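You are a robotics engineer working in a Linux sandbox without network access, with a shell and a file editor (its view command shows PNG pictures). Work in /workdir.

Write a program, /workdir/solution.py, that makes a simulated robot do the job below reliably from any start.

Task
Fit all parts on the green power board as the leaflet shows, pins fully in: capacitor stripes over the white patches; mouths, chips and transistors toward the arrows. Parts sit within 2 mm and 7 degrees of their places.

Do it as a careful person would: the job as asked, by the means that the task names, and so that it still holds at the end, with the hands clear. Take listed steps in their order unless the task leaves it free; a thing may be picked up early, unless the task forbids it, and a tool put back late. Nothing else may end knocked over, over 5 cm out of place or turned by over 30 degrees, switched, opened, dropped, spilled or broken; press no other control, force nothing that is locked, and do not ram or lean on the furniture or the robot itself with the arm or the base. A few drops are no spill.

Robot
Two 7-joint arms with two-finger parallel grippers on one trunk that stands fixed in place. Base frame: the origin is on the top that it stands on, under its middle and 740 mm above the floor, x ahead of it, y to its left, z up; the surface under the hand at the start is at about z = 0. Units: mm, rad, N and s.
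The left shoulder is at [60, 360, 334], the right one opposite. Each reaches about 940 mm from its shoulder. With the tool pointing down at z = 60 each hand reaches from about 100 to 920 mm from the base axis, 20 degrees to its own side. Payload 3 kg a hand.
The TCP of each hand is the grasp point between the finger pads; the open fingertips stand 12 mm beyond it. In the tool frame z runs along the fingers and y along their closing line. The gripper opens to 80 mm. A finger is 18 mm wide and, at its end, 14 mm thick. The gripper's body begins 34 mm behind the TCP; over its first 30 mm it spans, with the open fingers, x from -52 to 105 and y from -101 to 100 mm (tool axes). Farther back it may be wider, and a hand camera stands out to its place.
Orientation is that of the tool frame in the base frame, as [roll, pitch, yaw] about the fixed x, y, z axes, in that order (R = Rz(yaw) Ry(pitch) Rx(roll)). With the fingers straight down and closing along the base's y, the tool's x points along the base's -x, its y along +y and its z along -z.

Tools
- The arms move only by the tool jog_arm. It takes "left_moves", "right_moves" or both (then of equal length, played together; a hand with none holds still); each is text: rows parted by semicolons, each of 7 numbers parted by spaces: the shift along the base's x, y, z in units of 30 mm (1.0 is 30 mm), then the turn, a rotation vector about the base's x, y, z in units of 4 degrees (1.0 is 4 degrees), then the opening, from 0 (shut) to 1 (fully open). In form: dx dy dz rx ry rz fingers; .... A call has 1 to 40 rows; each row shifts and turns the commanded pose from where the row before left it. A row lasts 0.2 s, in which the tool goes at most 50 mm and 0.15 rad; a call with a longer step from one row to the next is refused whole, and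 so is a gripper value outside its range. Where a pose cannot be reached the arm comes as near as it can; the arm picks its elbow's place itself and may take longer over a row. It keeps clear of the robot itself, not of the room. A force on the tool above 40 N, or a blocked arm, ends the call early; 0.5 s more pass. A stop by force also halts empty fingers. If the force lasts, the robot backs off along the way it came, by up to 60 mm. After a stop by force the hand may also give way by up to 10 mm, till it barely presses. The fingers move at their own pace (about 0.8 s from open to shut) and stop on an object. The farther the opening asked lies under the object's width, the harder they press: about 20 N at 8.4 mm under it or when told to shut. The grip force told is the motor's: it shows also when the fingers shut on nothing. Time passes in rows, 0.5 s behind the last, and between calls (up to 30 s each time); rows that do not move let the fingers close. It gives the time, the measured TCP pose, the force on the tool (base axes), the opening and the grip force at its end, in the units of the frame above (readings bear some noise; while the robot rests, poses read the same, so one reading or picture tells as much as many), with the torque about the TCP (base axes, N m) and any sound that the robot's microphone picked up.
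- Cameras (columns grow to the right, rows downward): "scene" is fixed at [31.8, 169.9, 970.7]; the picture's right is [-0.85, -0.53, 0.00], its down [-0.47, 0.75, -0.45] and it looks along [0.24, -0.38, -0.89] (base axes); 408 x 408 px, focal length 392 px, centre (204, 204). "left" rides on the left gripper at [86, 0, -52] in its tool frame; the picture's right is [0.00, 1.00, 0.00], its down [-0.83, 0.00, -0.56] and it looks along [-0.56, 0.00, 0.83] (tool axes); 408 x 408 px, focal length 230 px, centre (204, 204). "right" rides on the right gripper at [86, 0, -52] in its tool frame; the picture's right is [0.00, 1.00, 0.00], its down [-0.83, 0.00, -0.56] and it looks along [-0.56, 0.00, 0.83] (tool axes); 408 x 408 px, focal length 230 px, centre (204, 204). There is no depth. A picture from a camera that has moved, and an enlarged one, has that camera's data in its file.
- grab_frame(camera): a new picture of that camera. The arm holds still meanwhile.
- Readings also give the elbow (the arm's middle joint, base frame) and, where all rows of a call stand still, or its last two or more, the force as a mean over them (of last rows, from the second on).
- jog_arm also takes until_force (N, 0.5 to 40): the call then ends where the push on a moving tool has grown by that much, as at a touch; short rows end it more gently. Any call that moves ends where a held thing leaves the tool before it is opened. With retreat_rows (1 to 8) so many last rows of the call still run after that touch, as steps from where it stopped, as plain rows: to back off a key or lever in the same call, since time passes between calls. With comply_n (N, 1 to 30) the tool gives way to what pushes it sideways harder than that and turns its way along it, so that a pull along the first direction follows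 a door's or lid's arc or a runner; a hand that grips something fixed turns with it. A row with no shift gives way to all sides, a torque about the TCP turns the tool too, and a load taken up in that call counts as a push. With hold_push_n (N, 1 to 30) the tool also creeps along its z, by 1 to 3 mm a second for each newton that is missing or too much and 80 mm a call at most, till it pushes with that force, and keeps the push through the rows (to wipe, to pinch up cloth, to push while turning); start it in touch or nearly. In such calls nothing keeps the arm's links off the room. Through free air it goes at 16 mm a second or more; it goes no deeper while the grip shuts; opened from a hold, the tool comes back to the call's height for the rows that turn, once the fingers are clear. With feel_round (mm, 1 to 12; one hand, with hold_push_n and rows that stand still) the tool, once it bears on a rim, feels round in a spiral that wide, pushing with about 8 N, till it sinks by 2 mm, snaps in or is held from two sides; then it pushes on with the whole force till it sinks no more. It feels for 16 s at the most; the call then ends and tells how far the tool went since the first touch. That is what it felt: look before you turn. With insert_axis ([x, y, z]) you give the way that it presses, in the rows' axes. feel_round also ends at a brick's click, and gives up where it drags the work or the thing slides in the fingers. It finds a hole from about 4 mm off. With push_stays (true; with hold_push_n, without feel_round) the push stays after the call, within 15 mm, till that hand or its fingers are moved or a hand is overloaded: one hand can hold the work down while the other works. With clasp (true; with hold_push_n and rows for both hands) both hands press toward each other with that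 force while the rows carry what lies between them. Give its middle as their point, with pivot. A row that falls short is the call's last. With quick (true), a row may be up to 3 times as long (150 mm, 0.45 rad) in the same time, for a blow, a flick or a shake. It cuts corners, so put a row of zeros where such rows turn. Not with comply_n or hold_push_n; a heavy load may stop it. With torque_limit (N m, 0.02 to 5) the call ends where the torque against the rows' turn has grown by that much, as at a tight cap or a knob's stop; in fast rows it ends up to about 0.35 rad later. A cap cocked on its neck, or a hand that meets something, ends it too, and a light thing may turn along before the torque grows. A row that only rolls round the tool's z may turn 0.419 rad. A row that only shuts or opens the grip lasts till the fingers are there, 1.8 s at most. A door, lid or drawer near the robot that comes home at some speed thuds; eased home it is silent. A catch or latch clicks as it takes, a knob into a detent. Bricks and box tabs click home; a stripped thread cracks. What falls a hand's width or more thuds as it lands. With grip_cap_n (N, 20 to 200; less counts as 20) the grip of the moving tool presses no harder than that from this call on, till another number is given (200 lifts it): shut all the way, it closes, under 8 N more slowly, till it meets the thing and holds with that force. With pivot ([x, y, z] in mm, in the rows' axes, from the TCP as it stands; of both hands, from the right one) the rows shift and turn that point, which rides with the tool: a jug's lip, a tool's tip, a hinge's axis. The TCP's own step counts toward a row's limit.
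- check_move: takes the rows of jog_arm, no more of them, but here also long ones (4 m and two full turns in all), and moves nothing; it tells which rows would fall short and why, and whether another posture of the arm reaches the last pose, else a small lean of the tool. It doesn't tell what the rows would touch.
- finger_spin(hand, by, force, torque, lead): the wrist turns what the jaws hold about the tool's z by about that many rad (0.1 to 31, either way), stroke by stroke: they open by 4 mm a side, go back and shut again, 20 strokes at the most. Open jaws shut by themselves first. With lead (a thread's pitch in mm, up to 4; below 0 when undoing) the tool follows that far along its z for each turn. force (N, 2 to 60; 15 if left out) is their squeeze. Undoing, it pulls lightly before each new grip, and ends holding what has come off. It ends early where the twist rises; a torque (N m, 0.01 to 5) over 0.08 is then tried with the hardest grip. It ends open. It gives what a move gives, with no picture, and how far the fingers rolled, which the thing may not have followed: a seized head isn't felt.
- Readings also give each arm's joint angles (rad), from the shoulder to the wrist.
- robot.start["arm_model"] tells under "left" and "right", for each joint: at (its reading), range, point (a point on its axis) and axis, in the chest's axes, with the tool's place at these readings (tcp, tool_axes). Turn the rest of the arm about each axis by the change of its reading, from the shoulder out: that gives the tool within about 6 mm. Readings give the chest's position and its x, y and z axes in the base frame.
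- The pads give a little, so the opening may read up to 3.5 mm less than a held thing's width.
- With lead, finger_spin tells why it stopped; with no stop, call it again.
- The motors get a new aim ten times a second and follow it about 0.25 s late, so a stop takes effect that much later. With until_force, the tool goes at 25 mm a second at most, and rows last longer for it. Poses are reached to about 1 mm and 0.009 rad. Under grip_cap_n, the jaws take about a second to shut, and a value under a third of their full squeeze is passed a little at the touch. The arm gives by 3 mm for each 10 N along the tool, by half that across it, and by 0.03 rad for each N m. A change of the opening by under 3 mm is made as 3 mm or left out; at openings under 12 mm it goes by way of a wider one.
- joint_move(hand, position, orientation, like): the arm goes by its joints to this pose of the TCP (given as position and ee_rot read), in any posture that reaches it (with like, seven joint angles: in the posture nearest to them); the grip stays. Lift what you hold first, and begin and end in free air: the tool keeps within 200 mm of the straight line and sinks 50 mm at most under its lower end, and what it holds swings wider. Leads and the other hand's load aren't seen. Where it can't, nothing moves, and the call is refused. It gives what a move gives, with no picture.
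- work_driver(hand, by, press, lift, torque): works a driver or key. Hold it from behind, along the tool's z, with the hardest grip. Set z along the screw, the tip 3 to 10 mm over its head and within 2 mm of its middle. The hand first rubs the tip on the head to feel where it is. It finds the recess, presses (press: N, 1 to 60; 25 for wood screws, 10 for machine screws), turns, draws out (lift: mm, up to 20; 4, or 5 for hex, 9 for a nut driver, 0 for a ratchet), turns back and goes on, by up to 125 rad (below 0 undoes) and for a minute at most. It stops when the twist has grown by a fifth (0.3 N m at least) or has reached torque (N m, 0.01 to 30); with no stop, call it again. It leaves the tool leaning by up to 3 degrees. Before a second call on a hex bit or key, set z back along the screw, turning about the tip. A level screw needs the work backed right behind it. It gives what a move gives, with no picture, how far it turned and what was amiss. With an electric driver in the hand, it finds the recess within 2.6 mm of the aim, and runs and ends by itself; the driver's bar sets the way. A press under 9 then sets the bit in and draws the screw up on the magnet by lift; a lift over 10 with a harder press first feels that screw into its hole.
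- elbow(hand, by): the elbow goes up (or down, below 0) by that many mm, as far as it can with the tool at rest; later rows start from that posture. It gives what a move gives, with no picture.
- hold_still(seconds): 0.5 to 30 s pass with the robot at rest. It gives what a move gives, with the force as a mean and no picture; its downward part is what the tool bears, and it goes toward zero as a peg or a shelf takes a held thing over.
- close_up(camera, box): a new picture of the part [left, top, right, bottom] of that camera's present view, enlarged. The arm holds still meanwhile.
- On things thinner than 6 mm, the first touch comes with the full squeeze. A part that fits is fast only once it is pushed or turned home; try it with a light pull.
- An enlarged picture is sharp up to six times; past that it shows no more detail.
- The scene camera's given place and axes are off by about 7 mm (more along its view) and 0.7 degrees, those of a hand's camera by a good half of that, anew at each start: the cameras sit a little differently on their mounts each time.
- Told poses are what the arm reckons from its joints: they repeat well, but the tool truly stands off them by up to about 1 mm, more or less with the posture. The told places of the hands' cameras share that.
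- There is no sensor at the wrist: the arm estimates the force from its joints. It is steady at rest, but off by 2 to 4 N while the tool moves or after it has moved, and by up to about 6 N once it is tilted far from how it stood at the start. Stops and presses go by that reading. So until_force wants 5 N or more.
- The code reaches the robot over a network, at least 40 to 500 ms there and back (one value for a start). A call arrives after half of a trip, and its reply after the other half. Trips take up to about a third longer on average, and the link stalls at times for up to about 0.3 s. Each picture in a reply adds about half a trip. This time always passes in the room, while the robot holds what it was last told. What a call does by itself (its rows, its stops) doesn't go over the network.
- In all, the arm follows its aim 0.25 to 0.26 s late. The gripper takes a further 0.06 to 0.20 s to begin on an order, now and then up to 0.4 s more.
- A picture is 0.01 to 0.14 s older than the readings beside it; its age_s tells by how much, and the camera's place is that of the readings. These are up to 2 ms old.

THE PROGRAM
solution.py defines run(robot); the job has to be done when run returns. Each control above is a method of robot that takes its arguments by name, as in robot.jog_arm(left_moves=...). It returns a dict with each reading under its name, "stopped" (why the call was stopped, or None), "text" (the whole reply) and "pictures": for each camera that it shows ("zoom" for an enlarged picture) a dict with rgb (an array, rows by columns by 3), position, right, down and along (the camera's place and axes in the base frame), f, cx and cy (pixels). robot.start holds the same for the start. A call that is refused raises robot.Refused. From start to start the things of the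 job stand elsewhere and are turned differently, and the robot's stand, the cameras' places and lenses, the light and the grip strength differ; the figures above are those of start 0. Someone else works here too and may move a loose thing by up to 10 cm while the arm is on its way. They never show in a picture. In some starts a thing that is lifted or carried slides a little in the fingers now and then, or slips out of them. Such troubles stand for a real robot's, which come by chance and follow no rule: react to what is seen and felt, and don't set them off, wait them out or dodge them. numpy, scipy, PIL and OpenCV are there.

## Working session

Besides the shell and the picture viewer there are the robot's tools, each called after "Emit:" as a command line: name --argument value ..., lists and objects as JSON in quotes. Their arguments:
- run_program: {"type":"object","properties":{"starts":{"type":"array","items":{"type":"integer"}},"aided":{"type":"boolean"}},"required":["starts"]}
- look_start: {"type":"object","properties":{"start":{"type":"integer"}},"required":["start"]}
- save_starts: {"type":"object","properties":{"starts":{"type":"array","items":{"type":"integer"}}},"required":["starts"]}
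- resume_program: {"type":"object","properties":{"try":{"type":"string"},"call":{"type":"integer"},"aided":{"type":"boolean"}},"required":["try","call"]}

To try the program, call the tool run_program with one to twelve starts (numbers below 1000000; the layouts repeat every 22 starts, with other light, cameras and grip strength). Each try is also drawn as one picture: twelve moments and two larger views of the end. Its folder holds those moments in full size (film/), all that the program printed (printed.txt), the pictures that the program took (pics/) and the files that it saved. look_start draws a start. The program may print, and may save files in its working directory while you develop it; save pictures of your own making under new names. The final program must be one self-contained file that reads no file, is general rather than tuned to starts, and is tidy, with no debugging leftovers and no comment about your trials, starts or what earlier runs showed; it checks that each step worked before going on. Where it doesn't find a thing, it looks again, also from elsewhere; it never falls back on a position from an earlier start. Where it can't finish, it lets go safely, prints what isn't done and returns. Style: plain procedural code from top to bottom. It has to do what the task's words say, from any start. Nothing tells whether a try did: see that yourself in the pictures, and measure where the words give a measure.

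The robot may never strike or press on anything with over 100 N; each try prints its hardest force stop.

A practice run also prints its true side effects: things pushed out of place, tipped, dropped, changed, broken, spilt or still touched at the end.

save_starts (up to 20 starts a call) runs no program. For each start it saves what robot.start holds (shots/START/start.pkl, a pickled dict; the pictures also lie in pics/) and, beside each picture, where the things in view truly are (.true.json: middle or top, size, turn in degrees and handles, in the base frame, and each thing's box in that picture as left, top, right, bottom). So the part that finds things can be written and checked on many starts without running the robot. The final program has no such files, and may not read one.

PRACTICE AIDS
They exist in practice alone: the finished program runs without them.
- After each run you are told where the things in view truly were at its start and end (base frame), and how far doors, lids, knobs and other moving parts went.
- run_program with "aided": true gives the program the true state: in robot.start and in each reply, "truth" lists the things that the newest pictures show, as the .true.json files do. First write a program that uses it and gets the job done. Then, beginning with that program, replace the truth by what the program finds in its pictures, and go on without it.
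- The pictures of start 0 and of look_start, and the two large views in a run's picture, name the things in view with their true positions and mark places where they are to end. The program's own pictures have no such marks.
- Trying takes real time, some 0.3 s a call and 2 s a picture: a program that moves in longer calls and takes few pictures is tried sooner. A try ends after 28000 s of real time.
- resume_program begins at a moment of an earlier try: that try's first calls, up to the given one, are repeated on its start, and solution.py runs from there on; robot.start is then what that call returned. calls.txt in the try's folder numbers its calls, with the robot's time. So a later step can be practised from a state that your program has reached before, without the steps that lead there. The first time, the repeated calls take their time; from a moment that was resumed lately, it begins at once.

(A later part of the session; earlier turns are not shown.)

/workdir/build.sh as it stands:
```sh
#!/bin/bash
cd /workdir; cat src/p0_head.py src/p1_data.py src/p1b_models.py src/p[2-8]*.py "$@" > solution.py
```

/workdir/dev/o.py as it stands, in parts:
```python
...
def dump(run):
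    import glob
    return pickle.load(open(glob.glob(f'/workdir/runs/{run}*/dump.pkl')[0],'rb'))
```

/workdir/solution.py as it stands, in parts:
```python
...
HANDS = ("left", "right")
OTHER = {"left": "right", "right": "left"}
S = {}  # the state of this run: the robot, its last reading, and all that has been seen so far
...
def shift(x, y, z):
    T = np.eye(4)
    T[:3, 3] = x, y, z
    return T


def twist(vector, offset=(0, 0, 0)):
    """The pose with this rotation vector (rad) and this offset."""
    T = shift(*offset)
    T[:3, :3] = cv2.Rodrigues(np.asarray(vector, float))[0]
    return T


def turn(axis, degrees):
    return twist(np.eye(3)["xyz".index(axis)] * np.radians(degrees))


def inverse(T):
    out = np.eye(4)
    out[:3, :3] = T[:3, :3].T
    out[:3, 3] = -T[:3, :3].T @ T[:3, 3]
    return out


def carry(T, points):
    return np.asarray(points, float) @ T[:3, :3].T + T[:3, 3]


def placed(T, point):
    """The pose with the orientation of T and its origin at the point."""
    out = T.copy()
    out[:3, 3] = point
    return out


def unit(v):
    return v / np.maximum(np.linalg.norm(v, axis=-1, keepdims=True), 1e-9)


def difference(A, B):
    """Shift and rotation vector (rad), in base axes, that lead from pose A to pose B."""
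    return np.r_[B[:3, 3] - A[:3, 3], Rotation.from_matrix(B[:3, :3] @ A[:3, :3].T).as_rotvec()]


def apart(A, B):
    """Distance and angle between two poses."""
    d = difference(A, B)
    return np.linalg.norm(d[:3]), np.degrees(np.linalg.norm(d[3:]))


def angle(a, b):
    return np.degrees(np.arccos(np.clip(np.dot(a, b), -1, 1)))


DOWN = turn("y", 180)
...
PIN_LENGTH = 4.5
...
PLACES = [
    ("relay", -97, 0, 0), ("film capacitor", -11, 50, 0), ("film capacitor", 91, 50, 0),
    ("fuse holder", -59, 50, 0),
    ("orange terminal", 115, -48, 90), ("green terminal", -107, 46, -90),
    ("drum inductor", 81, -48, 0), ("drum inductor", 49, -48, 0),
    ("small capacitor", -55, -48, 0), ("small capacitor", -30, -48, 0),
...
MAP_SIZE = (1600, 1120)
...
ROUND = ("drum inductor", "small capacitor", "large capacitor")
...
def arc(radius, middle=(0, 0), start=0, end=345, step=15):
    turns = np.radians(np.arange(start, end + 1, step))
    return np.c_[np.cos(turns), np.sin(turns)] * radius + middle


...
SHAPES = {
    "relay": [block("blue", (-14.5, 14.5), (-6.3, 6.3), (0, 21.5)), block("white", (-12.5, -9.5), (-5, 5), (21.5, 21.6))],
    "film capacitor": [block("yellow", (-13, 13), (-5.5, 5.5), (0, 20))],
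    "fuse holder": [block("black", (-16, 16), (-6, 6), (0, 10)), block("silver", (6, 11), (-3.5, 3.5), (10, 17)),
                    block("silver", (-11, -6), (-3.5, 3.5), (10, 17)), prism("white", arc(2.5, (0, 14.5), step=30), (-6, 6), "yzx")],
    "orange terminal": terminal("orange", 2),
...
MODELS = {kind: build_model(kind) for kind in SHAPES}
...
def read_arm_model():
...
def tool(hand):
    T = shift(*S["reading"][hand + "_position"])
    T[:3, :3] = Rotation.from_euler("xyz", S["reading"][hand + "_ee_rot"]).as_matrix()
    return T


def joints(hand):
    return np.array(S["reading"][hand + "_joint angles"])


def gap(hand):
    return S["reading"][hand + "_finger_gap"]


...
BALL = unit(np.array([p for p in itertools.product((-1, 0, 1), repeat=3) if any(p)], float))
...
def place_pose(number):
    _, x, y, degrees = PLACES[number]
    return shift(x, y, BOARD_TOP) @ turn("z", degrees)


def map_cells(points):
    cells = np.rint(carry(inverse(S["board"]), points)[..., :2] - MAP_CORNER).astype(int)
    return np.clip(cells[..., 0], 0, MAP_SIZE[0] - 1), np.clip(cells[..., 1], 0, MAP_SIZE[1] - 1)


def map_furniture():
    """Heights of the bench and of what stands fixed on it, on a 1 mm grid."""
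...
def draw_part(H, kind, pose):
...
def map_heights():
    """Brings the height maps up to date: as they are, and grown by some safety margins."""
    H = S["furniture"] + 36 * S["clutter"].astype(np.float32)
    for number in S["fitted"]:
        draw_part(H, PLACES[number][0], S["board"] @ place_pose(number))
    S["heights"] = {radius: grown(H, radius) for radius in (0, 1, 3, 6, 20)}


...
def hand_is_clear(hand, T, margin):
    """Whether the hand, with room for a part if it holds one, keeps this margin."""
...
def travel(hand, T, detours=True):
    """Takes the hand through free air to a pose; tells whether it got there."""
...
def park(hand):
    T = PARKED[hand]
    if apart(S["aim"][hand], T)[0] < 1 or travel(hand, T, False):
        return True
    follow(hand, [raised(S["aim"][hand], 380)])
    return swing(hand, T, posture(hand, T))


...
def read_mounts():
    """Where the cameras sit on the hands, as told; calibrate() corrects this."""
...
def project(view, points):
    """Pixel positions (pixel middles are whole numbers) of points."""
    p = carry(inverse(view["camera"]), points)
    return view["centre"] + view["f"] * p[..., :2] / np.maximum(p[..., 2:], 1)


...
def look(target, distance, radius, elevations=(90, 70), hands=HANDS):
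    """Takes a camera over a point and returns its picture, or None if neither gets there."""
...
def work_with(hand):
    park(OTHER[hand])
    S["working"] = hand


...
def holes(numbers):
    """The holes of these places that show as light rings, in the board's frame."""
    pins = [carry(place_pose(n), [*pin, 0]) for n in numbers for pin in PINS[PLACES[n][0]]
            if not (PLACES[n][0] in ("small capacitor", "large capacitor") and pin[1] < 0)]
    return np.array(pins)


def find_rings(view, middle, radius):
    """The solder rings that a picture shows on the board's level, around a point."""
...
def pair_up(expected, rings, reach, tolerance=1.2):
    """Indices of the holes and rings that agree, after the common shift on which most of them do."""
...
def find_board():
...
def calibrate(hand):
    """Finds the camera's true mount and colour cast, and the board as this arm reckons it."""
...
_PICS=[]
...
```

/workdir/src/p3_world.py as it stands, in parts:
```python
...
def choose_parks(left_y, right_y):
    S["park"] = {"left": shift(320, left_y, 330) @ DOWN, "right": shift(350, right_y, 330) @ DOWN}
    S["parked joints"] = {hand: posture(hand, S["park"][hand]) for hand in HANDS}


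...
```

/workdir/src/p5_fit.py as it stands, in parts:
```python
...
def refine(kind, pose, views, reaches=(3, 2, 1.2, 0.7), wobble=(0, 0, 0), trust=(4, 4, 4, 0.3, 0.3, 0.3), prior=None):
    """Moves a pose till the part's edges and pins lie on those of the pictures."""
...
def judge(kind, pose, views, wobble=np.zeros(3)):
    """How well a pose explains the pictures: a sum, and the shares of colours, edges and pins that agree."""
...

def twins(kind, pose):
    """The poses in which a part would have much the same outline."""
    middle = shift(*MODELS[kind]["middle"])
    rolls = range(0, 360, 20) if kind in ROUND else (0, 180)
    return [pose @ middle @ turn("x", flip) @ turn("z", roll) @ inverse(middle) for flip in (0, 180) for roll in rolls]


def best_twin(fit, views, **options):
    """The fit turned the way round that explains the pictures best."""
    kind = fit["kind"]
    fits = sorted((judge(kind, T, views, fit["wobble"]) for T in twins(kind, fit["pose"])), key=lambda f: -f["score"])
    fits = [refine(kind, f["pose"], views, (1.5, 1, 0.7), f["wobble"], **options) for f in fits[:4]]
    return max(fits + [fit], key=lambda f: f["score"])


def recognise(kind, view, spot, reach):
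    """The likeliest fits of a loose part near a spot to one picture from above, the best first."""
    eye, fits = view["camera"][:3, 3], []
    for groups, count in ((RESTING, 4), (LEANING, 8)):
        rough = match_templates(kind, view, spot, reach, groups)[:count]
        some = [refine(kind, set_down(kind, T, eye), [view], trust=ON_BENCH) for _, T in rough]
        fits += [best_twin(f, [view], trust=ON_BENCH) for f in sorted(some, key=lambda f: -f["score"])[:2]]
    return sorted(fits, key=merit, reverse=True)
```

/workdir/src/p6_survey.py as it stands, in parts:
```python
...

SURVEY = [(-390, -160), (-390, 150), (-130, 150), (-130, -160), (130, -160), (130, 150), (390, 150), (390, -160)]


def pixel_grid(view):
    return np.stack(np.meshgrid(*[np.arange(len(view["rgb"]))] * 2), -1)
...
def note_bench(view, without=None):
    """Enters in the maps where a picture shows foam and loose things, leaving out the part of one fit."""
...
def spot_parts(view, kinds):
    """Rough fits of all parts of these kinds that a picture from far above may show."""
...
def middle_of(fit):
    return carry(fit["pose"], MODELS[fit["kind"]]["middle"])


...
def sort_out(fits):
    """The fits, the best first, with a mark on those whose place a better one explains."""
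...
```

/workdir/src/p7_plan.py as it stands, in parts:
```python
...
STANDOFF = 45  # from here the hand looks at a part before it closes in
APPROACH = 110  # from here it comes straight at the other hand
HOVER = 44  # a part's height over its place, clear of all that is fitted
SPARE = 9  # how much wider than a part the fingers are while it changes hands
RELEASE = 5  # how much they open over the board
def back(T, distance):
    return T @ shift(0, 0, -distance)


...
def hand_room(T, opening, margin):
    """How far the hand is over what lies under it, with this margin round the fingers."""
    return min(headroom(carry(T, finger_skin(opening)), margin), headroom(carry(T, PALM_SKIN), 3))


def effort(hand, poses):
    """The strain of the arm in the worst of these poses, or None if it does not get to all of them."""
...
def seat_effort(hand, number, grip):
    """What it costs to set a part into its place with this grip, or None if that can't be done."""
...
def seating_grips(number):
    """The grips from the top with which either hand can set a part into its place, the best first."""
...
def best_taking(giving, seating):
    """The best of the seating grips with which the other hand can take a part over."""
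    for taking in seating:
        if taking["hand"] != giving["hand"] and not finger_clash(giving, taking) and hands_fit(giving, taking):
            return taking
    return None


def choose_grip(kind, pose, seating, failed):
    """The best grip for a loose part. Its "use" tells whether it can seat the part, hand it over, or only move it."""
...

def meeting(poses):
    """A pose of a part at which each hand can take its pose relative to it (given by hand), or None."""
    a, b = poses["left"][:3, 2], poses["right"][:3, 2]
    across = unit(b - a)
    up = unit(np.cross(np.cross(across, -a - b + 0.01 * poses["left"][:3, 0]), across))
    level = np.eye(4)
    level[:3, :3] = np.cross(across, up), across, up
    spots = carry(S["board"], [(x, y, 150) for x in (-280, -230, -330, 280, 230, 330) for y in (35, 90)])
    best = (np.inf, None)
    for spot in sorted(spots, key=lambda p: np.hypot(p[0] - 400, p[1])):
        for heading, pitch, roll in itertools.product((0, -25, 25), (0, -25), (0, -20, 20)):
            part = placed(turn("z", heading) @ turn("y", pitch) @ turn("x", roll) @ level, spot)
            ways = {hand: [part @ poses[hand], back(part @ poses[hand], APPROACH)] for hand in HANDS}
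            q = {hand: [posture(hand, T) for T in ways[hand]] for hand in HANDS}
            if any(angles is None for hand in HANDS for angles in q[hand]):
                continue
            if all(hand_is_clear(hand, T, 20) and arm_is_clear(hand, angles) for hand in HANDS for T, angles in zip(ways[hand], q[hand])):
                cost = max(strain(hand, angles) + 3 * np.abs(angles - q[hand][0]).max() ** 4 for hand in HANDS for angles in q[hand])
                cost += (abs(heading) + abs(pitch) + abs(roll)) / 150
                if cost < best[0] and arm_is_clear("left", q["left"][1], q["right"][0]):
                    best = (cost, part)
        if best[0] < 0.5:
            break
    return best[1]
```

```bash
cd /workdir && python - <<'E'
s=open('src/p7_plan.py').read()
s=s.replace('''def meeting(poses):''','''def choose_slide(kind, pose, failed):
    """For a part that no grip gets at: a hand, and its poses at both ends of a way on which it can slide the part."""
    H, points = S["heights"][0], carry(pose, MODELS[kind]["skin"][::3, :3])
    middle, ground = carry(pose, MODELS[kind]["middle"]), max(points[:, 2].min(), 0) + 3
    tall, low = (cv2.distanceTransform((H < z).astype(np.uint8), cv2.DIST_L2, 5) for z in (60, ground))
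    ways = []
    for heading, length in itertools.product(range(0, 360, 15), (20, 35, 50, 70)):
        way = carry(turn("z", heading), [length, 0, 0])
        if all(H[map_cells(points + way * k)].max() < ground for k in np.linspace(12 / length, 1, 6)):
            cell = map_cells(middle + way)
            ways.append((length / 400 - min(tall[cell] / 110, 1) - min(low[cell] / 45, 1), way))
    tops = points[points[:, 2] > points[:, 2].max() - 2.5]
    tops = [tops[np.argmin(np.linalg.norm(tops - middle - carry(turn("z", h), [r, 0, 0]), axis=1))]
            for r, h in [(0, 0)] + [(r, h) for r in (7, 12) for h in range(0, 360, 60)]]
    for _, way in sorted(ways, key=lambda item: item[0])[len(failed):][:12]:
        for top, lean, heading in itertools.product(tops, (0, -15, -25, 20), range(0, 360, 15)):
            T = placed(turn("z", heading) @ turn("y", lean) @ DOWN, top) @ shift(-9 * np.sign(lean), 0, -12)
            poses = [shift(0, 0, STANDOFF) @ T, T, shift(*way / 2) @ T, shift(*way) @ T, shift(*way + [0, 0, STANDOFF]) @ T]
            if all(hand_room(P, 0, 1) > 2.5 for P in poses):
                works = {hand: effort(hand, poses) for hand in HANDS}
                hands = sorted((hand for hand in HANDS if works[hand] is not None), key=works.get)
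                if hands:
                    return hands[0], T, way
    return None


def rest_spot(hand, kind, grip, seating):
    """A pose of the tool at which it can leave the held part on free ground, to be taken up better from there."""
    pose = tool(hand) @ inverse(grip["pose"])
    up, rests_at = pose[2, :3], []
    sides = [unit(up * [1, 1, 0])] if kind in ROUND else [sign * axis for axis in np.eye(3)[:2] for sign in (1, -1)]
    for side in [np.eye(3)[2], *sides]:
        rest = pose @ twist(unit(np.cross(side, up)) * np.radians(angle(side, up)))
        if (rest @ grip["pose"])[2, 2] < -0.75 and np.linalg.norm(side) > 0.5:
            rests_at.append(rest)
    spots = carry(S["board"], [(x * sign, y, 0) for x in (280, 240, 320) for sign in (1, -1) for y in (35, -10, 80, -170)])
    spots = [p for p in spots if np.ptp(S["heights"][20][map_cells(p + BALL * 22)]) < 1 and S["heights"][0][map_cells(p)] < 10]
    fallback = None
    for spot, rest, heading in itertools.product(sorted(spots, key=lambda p: np.hypot(p[0] - 400, p[1]))[:8],
                                                 rests_at or [pose], (0, 90, -90, 180, 45, -45)):
        there = placed(turn("z", heading) @ rest, spot) @ shift(*-MODELS[kind]["middle"])
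        body, tips = (carry(there, MODELS[kind][key][:, :3])[:, 2].min() for key in ("skin", "tips"))
        there = shift(0, 0, max(S["heights"][0][map_cells(spot)] - body, -tips)) @ there
        T = there @ grip["pose"]
        T = shift(0, 0, max(0, 1.5 - hand_room(T, grip["width"] + SPARE, 3))) @ T
        if T[2, 3] - (there @ grip["pose"])[2, 3] < 10 and effort(hand, [T, shift(0, 0, STANDOFF) @ T]) is not None:
            fallback = fallback or (T, there)
            if seating is None or (choose_grip(kind, there, seating, []) or {"use": "move"})["use"] != "move":
                return T, there
    return fallback


def meeting(poses):''')
open('src/p7_plan.py','w').write(s)

s=open('src/p5_fit.py').read()
a=s.index('def best_twin'); b=s.index('def recognise')
s=s[:a]+'''def best_twin(fit, views, doubt=0, flips=(0, 180), **options):
    """The fit turned the way round that explains the pictures best, if that is better by more than the doubt."""
    kind = fit["kind"]
    fits = sorted((judge(kind, T, views, fit["wobble"]) for T in twins(kind, fit["pose"], flips)), key=lambda f: -f["score"])
    fits = [refine(kind, f["pose"], views, (1.5, 1, 0.7), f["wobble"], **options) for f in fits[:4]]
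    return max(fits + [fit], key=lambda f: f["score"] - doubt * (apart(f["pose"], fit["pose"])[1] > 90))


'''+s[b:]
s=s.replace("def twins(kind, pose):","def twins(kind, pose, flips):").replace("for flip in (0, 180) for roll in rolls","for flip in flips for roll in rolls")
open('src/p5_fit.py','w').write(s)

s=open('src/p6_survey.py').read()
s+='''

def convincing(fit):
    return fit["colours"] > 0.05 and fit["edges"] > 0.25


def scan(target, kinds, elevations=(90, 70), distance=400):
    """Looks over a stretch of the bench and notes the parts of these kinds that lie there."""
    view = look(target, distance, distance / 2, elevations)
    if view:
        note_bench(view)
        S["seen"] = sort_out(S["seen"] + spot_parts(view, kinds))
        map_heights()


def survey(kinds, spots, **options):
    S["seen"] = [fit for fit in S["seen"] if fit["kind"] not in kinds]
    for x, y in spots:
        scan(carry(S["board"], [x, y, 0]), kinds, **options)


def examine(candidate):
    """A close look at a part that was seen from afar: its likeliest fits and the picture, or None if it is not there."""
    kind, spot = candidate["kind"], middle_of(candidate)
    S["seen"] = [fit for fit in S["seen"] if fit is not candidate]
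    view = look(spot, 230, 80, (90, 75, 60))
    for reach in (16, 60) if view else ():
        fits = recognise(kind, view, spot, reach)
        if convincing(fits[0]):
            S["seen"] = [f for f in S["seen"] if np.linalg.norm((middle_of(f) - middle_of(fits[0]))[:2]) > 12]
            note_bench(view, fits[0])
            map_heights()
            return fits, view
    return None


def locate(kind):
    """Finds a loose part of this kind, looking farther and farther afield."""
    for stage in range(5):
        tried = []
        while candidate := next((fit for fit in S["seen"] if fit["kind"] == kind), None):
            if found := examine(candidate):
                return found
            tried.append(middle_of(candidate))
            if len(tried) == 1 and stage == 0:
                scan(tried[0] * [1, 1, 0], [kind], distance=330)
        if stage < len(SEARCHES):
            survey([kind], SEARCHES[stage][0], elevations=SEARCHES[stage][1])
    return None
'''
s=s.replace('''(390, -160)]
''','''(390, -160)]
FARTHER = [(-620, -160), (-620, 150), (-280, 300), (0, 0), (280, 300), (500, 0), (280, -330), (0, -300), (-280, -330)]
SEARCHES = [(SURVEY, (90, 70)), (FARTHER, (90, 70)), (SURVEY[::-1], (65, 55))]
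''')
open('src/p6_survey.py','w').write(s)
E
cat > src/p8_act.py <<'E'

# ---------------------------------------------------------------- taking a part up

def set_fingers(hand, opening):
    S["opening"][hand] = min(opening, 80)
    command("jog_arm", **{hand + "_moves": "0 0 0 0 0 0 %.4f" % (S["opening"][hand] / 80)})


def holds(hand, grip):
    """Whether the shut fingers stand about as wide as the part is."""
    if grip.get("rough"):
        return gap(hand) > 5
    return max(grip["width"] - 5, 1.5) < gap(hand) < grip["width"] + 3


def rise(hand, height):
    return follow(hand, [shift(0, 0, height) @ S["aim"][hand]], step=15)


def let_go(hand, spare):
    set_fingers(hand, max(gap(hand) + 2 + spare, 13))
    S["held"][hand] = None


def remember(kind, pose):
    """Notes a loose part as the first of its kind to be looked at, and as a thing in the way."""
    S["seen"].insert(0, dict(kind=kind, pose=pose, score=500, colours=1, edges=1, rival=False))
    footprint = np.zeros(MAP_SIZE, np.float32)
    draw_part(footprint, kind, shift(0, 0, 5) @ pose)
    S["clutter"][footprint > 0] = 1
    map_heights()


def close_in(fits, view, seating, failed):
    """Brings a hand over a part and looks again from there; gives the grip and the part's pose, or None."""
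    kind, pose = fits[0]["kind"], fits[0]["pose"]
    views = [dict(view, slack=0.5 * np.eye(3))]
    grip = choose_grip(kind, pose, seating, failed)
    for _ in range(5):
        if grip is None:
            break
        hand = grip["hand"]
        work_with(hand)
        if not travel(hand, back(pose @ grip["pose"], STANDOFF)):
            failed.append(dict(grip, at=pose @ grip["pose"]))
            grip = choose_grip(kind, pose, seating, failed)
            continue
        set_fingers(hand, grip["opening"])
        views = [views[0], photograph(hand, middle_of(fits[0]), 36)]
        fits = [best_twin(max((refine(kind, fit["pose"], views) for fit in fits), key=merit), views, 5)]
        if not convincing(judge(kind, fits[0]["pose"], views[1:])):
            break
        pose = fits[0]["pose"]
        grip = choose_grip(kind, pose, seating, failed)
        if grip and grip["hand"] == hand and apart(tool(hand), back(pose @ grip["pose"], STANDOFF))[1] < 35:
            return grip, pose
    return None


def pick_up(grip, kind, pose):
    """Closes the hand on a part and lifts it; tells whether the hand holds it."""
    hand, T = grip["hand"], pose @ grip["pose"]
    S["opening"][hand] = min(grip["opening"], 80)
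    if not travel(hand, back(T, STANDOFF)):
        return False
    set_fingers(hand, grip["opening"])
    follow(hand, [T], step=5, until_force=12)
    if apart(tool(hand), T)[0] < 2.5:
        set_fingers(hand, 0)
        if holds(hand, grip):
            S["held"][hand] = kind
            rise(hand, STANDOFF)
            if holds(hand, grip):
                return True
            S["held"][hand] = None
            return False
        set_fingers(hand, grip["opening"])
    follow(hand, [back(T, STANDOFF)], step=15)
    return False


def slide(kind, pose, failed):
    """Presses lightly on a part with the shut fingers and draws it out of a tight spot; gives its new pose."""
    plan = choose_slide(kind, pose, failed)
    if plan is None:
        return pose
    hand, T, way = plan
    work_with(hand)
    set_fingers(hand, 0)
    if not travel(hand, shift(0, 0, STANDOFF) @ T):
        return pose
    follow(hand, [shift(0, 0, 5) @ T], step=10, until_force=10)
    if not follow(hand, [shift(0, 0, -3) @ T], step=1, until_force=5):
        follow(hand, [shift(0, 0, -0.5) @ S["aim"][hand], shift(*way + [0, 0, -0.5]) @ S["aim"][hand]], step=4, until_force=18)
        pose = shift(*(tool(hand)[:2, 3] - T[:2, 3]), 0) @ pose
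    rise(hand, STANDOFF)
    return pose


def put_down(grip, kind, seating):
    """Leaves the held part on free ground."""
    hand = grip["hand"]
    T, pose = rest_spot(hand, kind, grip, seating) or (None, None)
    work_with(hand)
    if T is None or not travel(hand, shift(0, 0, STANDOFF) @ T):
        return False
    follow(hand, [shift(0, 0, 12) @ T], step=12)
    follow(hand, [shift(0, 0, 0.3) @ T], step=2, until_force=7)
    let_go(hand, SPARE)
    follow(hand, [back(S["aim"][hand], STANDOFF)], step=15)
    remember(kind, pose)
    return True


# ---------------------------------------------------------------- the part in the hand

def held_view(holder, camera, kind, grip):
    """A picture of the held part by either hand's camera, in the frame of the tool that holds it."""
    view = photograph(camera, carry(tool(holder) @ inverse(grip["pose"]), MODELS[kind]["middle"]), 33)
    T = inverse(tool(holder))
    return dict(view, camera=T @ view["camera"], blinds=[(T @ B, pack) for B, pack in view["blinds"]],
                slack=T[:3, :3] * (camera != holder))


def measure_held(kind, grip, views):
    """The grip as the pictures show it, or None if they don't show the part in the fingers."""
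    guess, trust = inverse(grip["pose"]), (3, 1, 3, 0.1, 0.3, 0.3)
    fit = refine(kind, guess, views, trust=trust)
    if fit["edges"] < 0.45:
        slips = [shift(x, 0, z + 6) @ turn("y", degrees) @ shift(0, 0, -6) @ guess
                 for x, z in ((0, 0), (5, 0), (-5, 0), (0, 5), (0, -5)) for degrees in (0, -20, 20, -40, 40)]
        slips = sorted((refine(kind, T, views, (3, 2), trust=trust) for T in slips), key=lambda f: -f["score"])
        fit = max(fit, refine(kind, slips[0]["pose"], views, trust=trust), key=lambda f: f["score"])
    fit = best_twin(fit, views, 10, (0,), trust=trust)
    return dict(grip, pose=inverse(fit["pose"])) if convincing(fit) else None


def meet(holder, grip, other_pose):
    """Brings the held part to where the other hand can get to this pose on it, and that hand near."""
    other = OTHER[holder]
    station = meeting({holder: grip["pose"], other: other_pose})
    if station is None:
        return False
    if apart(S["aim"][holder], station @ grip["pose"])[1] > 20 or apart(S["aim"][holder], station @ grip["pose"])[0] > 30:
        work_with(holder)
    return travel(holder, station @ grip["pose"]) and travel(other, back(station @ other_pose, APPROACH), False)


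def hand_over(grip, kind, seating):
    """Passes the part to the other hand. Gives the grip of whichever hand holds it then, or None."""
    giver, taker = grip["hand"], OTHER[grip["hand"]]
    grip = measure_held(kind, grip, [held_view(giver, giver, kind, grip)]) or grip
    for _ in range(3):
        taking = best_taking(grip, seating)
        if not holds(giver, grip) or taking is None or not meet(giver, grip, taking["pose"]):
            break
        S["opening"][taker] = taking["width"] + SPARE
        follow(taker, [back(S["aim"][taker], STANDOFF - APPROACH)], step=20)
        measured = measure_held(kind, grip, [held_view(giver, camera, kind, grip) for camera in HANDS])
        if measured is None:
            break
        grip, taking = measured, best_taking(measured, seating)
        T = taking and tool(giver) @ inverse(grip["pose"]) @ taking["pose"]
        if taking and apart(tool(taker), T)[1] < 25:
            S["opening"][taker] = taking["width"] + SPARE
            follow(taker, [back(T, 25)], step=12)
            follow(taker, [T], step=5, until_force=12)
            if apart(tool(taker), T)[0] < 2.5:
                set_fingers(taker, 0)
                if holds(taker, taking):
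                    S["held"][taker] = kind
                    let_go(giver, SPARE - 2)
                    follow(giver, [back(S["aim"][giver], 30), back(S["aim"][giver], APPROACH)], step=20)
                    return taking if holds(taker, taking) else None
                set_fingers(taker, taking["width"] + SPARE)
        follow(taker, [back(S["aim"][taker], APPROACH)], step=20)
    return grip if holds(giver, grip) else None


def inspect(grip, kind):
    """Shows the held part to the other hand's camera from two sides; gives the true grip, or None."""
    holder, viewer = grip["hand"], OTHER[grip["hand"]]
    foot = inverse(grip["pose"])[2, 3]
    poses = [shift(0, 0, foot + 12) @ turn("x", 180) @ turn("z", side) @ turn("y", -100) @ DOWN @ shift(0, 0, -45)
             for side in range(0, 360, 15)]
    near = inverse(tool(holder)) @ tool(viewer)
    for V in [min(poses, key=lambda V: apart(V, near)[1])] * int(np.linalg.norm(near[:3, 3]) < 200) + poses[6::12] + poses[::12]:
        if meet(holder, grip, grip["pose"] @ V):
            break
    else:
        return None
    S["opening"][viewer] = 60
    follow(viewer, [back(S["aim"][viewer], -APPROACH)], step=30)
    views = [held_view(holder, camera, kind, grip) for camera in (holder, viewer)]
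    ends = S["arms"][holder]["range"][6]
    roll = -150 if joints(holder)[6] > ends.mean() else 150
    follow(holder, [S["aim"][holder] @ turn("z", roll * k) for k in (0.5, 1)])
    views.append(held_view(holder, viewer, kind, grip))
    follow(viewer, [back(S["aim"][viewer], APPROACH)], step=30)
    measured = holds(holder, grip) and measure_held(kind, grip, views)
    return dict(measured, seen=own_fit(kind, measured, views[0])) if measured else None


def own_fit(kind, grip, view):
    """The part's pose in the hand as that hand's camera alone has it."""
    return refine(kind, inverse(grip["pose"]), [view], (2, 1.2, 0.7), trust=(0.5, 0.5, 0.5, 0.02, 0.02, 0.02))


# ---------------------------------------------------------------- setting a part into its place

def sight_place(hand, number, grip):
    """The place's pose as this arm reckons it here, from the rings round its holes."""
    board = S["board of"][hand]
    place = board @ place_pose(number)
    hover = shift(0, 0, HOVER) @ place @ grip["pose"]
    aside = (place[:3, 3] - (hover @ S["mount"][hand])[:3, 3]) * [1, 1, 0]
    free = [n for n in range(len(PLACES)) if n not in S["fitted"]]
    expected = carry(board, holes(free))
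    expected = expected[np.linalg.norm(expected - place[:3, 3], axis=1) < 45]
    for share in (0.9, 0.6, 0.3, 0):
        T = shift(*aside * share + [0, 0, 12]) @ hover
        row = project(dict(S["lens"][hand], camera=T @ S["mount"][hand]), place[:3, 3])[1]
        if (row > 35 and hand_is_clear(hand, T, 6) or share == 0) and effort(hand, [T]) is not None and travel(hand, T):
            rings = find_rings(photograph(hand, place[:3, 3], 42), place[:3, 3], 50)
            i, j = pair_up(expected, rings, 3.5, 0.7)
            if len(i):
                return shift(*(rings[j] - expected[i]).mean(0)) @ place
    return place


def settle(hand, T):
    """Moves to a pose and takes out what the joints' play leaves over."""
    follow(hand, [T], step=12)
    for _ in range(2):
        error = (T[:3, 3] - tool(hand)[:3, 3]) * [1, 1, 0]
        if np.linalg.norm(error) > 0.25:
            follow(hand, [shift(*0.8 * error) @ S["aim"][hand]])


def peck(hand, seat):
    """Lowers the part till it touches, at spot after spot, until its pins go in; tells whether they did."""
    offsets = [(0, 0), *arc(0.9, step=60, end=300), *arc(1.7, start=15, step=30)]
    for x, y in offsets:
        T = shift(x, y, 0) @ seat
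        follow(hand, [placed(T, [*S["aim"][hand][:2, 3], T[2, 3] + PIN_LENGTH + 2])])
        settle(hand, shift(0, 0, PIN_LENGTH + 2) @ T)
        for force in (6, 9):
            follow(hand, [placed(T, [*S["aim"][hand][:2, 3], T[2, 3] - 2.5])], step=1, until_force=force)
            height = tool(hand)[2, 3] - seat[2, 3]
            if height < 1 or PIN_LENGTH - 1.5 < height < PIN_LENGTH + 0.5:
                break
        if height < 2:
            return True
    return False


def set_in(grip, kind, number):
    """Takes the held part to its place and lowers it in; tells whether it went in."""
    hand = grip["hand"]
    work_with(hand)
    seat = sight_place(hand, number, grip) @ grip["pose"]
    if not travel(hand, shift(0, 0, HOVER) @ seat) or not holds(hand, grip):
        return False
    now = own_fit(kind, grip, held_view(hand, hand, kind, grip))
    moved, turned = apart(grip["seen"]["pose"], now["pose"])
    if moved > 0.8 or turned > 2.5 or now["edges"] < 0.6 * grip["seen"]["edges"]:
        return False
    if follow(hand, [shift(0, 0, 14) @ seat], step=8, until_force=12) and peck(hand, seat):
        let_go(hand, RELEASE - 1)
        rise(hand, HOVER + 6)
        return True
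    follow(hand, [placed(seat, [*S["aim"][hand][:2, 3], seat[2, 3] + HOVER])], step=12)
    return False


def sits(number, view):
    """Whether a picture shows the part fully down in its place and the right way round."""
    kind, place = PLACES[number][0], S["board of"][view["hand"]] @ place_pose(number)
    others = [(S["board of"][view["hand"]] @ place_pose(n), MODELS[PLACES[n][0]]["pack"]) for n in S["fitted"] if n != number]
    view = dict(view, blinds=view["blinds"] + [(T, pack) for T, pack in others if apart(T, place)[0] < 75])
    fit = refine(kind, place, [view], trust=(0.15, 0.15, 3, 0.03, 0.03, 0.03))
    turned = judge(kind, fit["pose"] @ turn("z", 180), [view])
    moved, tilted = apart(fit["pose"], place)
    return convincing(fit) and moved < 2 and tilted < 6 and turned["score"] < fit["score"] + 10


def fit_part(number):
    """Finds a part for this place and fits it, starting over where a step goes wrong."""
    kind, failed, slides = PLACES[number][0], [], []
    seating = seating_grips(number)
    for _ in range(10 if seating else 0):
        found = locate(kind)
        if found is None:
            return False
        fits, view = found
        pose = fits[0]["pose"]
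        if choose_grip(kind, pose, seating, failed) is None:
            remember(kind, slide(kind, pose, slides))
            slides.append(pose)
            continue
        grip, pose = close_in(fits, view, seating, failed) or (None, pose)
        if grip is None or not pick_up(grip, kind, pose):
            failed += [dict(grip, at=pose @ grip["pose"])] if grip else []
            remember(kind, pose)
            continue
        failed, use = [], grip["use"]
        if use == "hand over":
            grip = hand_over(grip, kind, seating)
        for _ in range(3 if use != "move" else 0):
            if grip is None or grip.get("use") == "hand over":
                break
            measured = inspect(grip, kind)
            if measured is None or seat_effort(grip["hand"], number, measured) is None:
                grip = measured or grip
                break
            grip = measured
            if set_in(grip, kind, number):
                S["fitted"].append(number)
                map_heights()
                place = S["board"] @ place_pose(number)
                if sits(number, photograph(grip["hand"], carry(place, MODELS[kind]["middle"]), 36)):
                    return True
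                return None
        if grip and holds(grip["hand"], grip):
            if not put_down(grip, kind, seating):
                return False
        else:
            S["held"] = {hand: None for hand in HANDS}
            remember(kind, pose)
    return False


def prepare(robot):
    """Finds the board, learns the cameras' mounts and looks over the bench."""
    S.update({"robot": robot, "reading": robot.start, "working": "right", "fitted": [], "seen": [], "board of": {}})
    S.update(held={hand: None for hand in HANDS}, aim={hand: tool(hand) for hand in HANDS},
             opening={hand: gap(hand) for hand in HANDS})
    read_arm_model()
    read_mounts()
    choose_parks(430, -370)
    for hand in HANDS:
        park(hand)
    if not find_board():
        return False
    choose_parks(430, max(S["board"][1, 3] - 400, -740))
    map_furniture()
    map_heights()
    if not all(calibrate(hand) for hand in HANDS[::-1]):
        return False
    S["board"] = S["board of"]["right"]
    map_furniture()
    map_heights()
    survey(list(SHAPES), SURVEY)
    return True
E
cat > dev/dbg.py <<'E'

import time as _t, pickle as _pk, collections as _co, traceback as _tb
np.set_printoptions(precision=2,suppress=True,linewidth=160)
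_T=_co.defaultdict(lambda:[0,0.]); _LOG=open('log.txt','w'); _PICS=[]; _EV=[]; _D=[0]
def log(*a): print('%4d %5.0f'%(S.get('calls',0),S['reading']['t']),'  '*_D[0],*a,file=_LOG,flush=True)
_command=command
def command(name,**k):
    t=_t.time()
    try: r=_command(name,**k); S['calls']=S.get('calls',0)+1
    except S['robot'].Refused as e:
        log('REFUSED',name,k.get('hand'),np.round(k.get('position',0)),np.round(k.get('orientation',0),2),np.round(k.get('like',0),2),str(e)[:60]); _EV.append(('refused',k,{h:joints(h) for h in HANDS})); raise
    finally: _T[name][0]+=1; _T[name][1]+=_t.time()-t
    if r.get('truth') is not None: S['truth']=r['truth']
    if r.get('stopped') and 'as much as was asked' not in r['stopped']: log('STOP',name,r['stopped'][:130]); print('STOP',S['calls'],r['stopped'][:100])
    import re
    m=re.search(r'[^.\n]*(thud|sound|click|crack)[^.\n]*',r.get('text',''))
    if m: log('SOUND',m.group(0)[:120])
    return r
_photograph=photograph
def photograph(hand,target,radius):
    v=_photograph(hand,target,radius); v['n']=len(_PICS)
    d={k:x for k,x in v.items() if k not in('bare','pads')}
    _PICS.append(dict(d,rgb=v['rgb'].astype(np.uint8),truth=S.get('truth'),target=np.array(target),tag=S.get('tag'),call=S['calls'],joints={h:joints(h) for h in HANDS},tools={h:tool(h) for h in HANDS},gaps={h:gap(h) for h in HANDS})); return v
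def _slim(x):
    if isinstance(x,dict): return {k:_slim(v) for k,v in x.items() if k not in('rgb','bare','pads')}
    if isinstance(x,(list,tuple)): return [_slim(v) for v in x[:6]]
    return x
def _say(x):
    if isinstance(x,dict) and 'score' in x and 'pins' in x: return '<%s %s t%.0f s%.0f c%.2f e%.2f p%.2f>'%(x['kind'][:9],middle_of(x).round(1),angle(x['pose'][:3,2],[0,0,1]),x['score'],x['colours'],x['edges'],x['pins'])
    if isinstance(x,dict) and 'width' in x: return '{%s %s w%.1f%s c%.2f %s sl%.0f cl%.0f}'%(x.get('hand'),x.get('use','B')+'R'*bool(x.get('rough')),x['width'],'+%.0f'%(x['opening']-x['width']) if 'opening' in x else '',x['cost'],x['pose'][:3,3].round(1),angle(x['pose'][:3,2],[0,0,-1]),np.degrees(np.arctan2(-x['pose'][0,1],x['pose'][1,1])))
    if isinstance(x,dict) and 'camera' in x: return 'pic%d'%x['n']
    if isinstance(x,np.ndarray): return str((x[:3,3] if x.shape==(4,4) else x).round(1))
    if isinstance(x,(list,tuple)): return '['+' '.join(_say(v) for v in x[:3])+']' if len(x)<5 and not(x and isinstance(x[0],dict) and 'score' in x[0]) else '[%d %s]'%(len(x),_say(x[0]))
    return str(x)
def _wrap(name,args=(),tag=False,only=None):
    f=globals()[name]
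    def g(*a,**k):
        old=S.get('tag'); t=_t.process_time(); c=S.get('calls',0)
        if tag: S['tag']=name
        _D[0]+=1
        try: r=f(*a,**k)
        finally: _D[0]-=1; S['tag']=old
        if only is None or only(r):
            log(name,*[_say(a[i]) for i in args],'->',_say(r),'gaps %.1f %.1f'%(gap('left'),gap('right')) if tag else '','cpu%.0f'%(_t.process_time()-t) if _t.process_time()-t>3 else '')
            _EV.append((name,_slim(a),_slim(r),c,S.get('calls',0),list(S['fitted'])))
        return r
    globals()[name]=g
for _n,_a in (('survey',()),('scan',(0,)),('examine',(0,)),('close_in',()),('pick_up',(0,)),('slide',(0,1)),('put_down',()),('hand_over',()),('inspect',()),('set_in',(2,)),('sight_place',()),('peck',()),('sits',(0,1)),('fit_part',(0,)),('calibrate',(0,))): _wrap(_n,_a,True)
for _n,_a in (('choose_grip',()),('measure_held',(1,2)),('own_fit',(2,)),('convincing',(0,)),('choose_slide',()),('seating_grips',(0,))): _wrap(_n,_a)
for _n,_a in (('travel',(0,1)),('meet',(0,)),('meeting',()),('holds',(0,1)),('rest_spot',())): _wrap(_n,_a,only=lambda r:r is None or r is False or r is np.False_)
_follow=follow
def follow(hand,poses,step=42.,**o):
    r=_follow(hand,poses,step,**o)
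    if S.get('tag') in('peck','slide') or not r: log('follow',hand,r,o,'off',difference(poses[-1],tool(hand))[:3].round(2),'at',tool(hand)[:3,3].round(2),'F',S['reading'][hand+'_wrist_force'])
    return r
def _dump():
    print('times',{k:(v[0],round(v[1])) for k,v in _T.items()},'sim',S['reading']['t'],'cpu',round(_t.process_time()))
    _pk.dump(dict(pics=_PICS,ev=_EV,S={k:v for k,v in S.items() if k in('board','board of','mount','balance','arms','lens','park','parked joints')}),open('dump.pkl','wb'))
E
cat > dev/e3.py <<'E'
SILK=np.array([1.,1,1])
def run(robot):
    try:
        print(prepare(robot))
        for f in S['seen']:
            if not f['rival']: log('seen',_say(f))
        res=[]
        for n in NUMBERS:
            try: res.append(fit_part(n))
            except Exception: log(_tb.format_exc()); print(_tb.format_exc()[-600:]); break
            if any(S['held'].values()): break
        print(res)
        for h in HANDS: park(h)
    finally:
        _dump()
NUMBERS=[0,1,4,8,12,17]
E
./build.sh dev/dbg.py dev/e3.py; python -c "
import ast;ast.parse(open('/workdir/solution.py').read())"; rm -f log.txt
```

```text
(no output)
```

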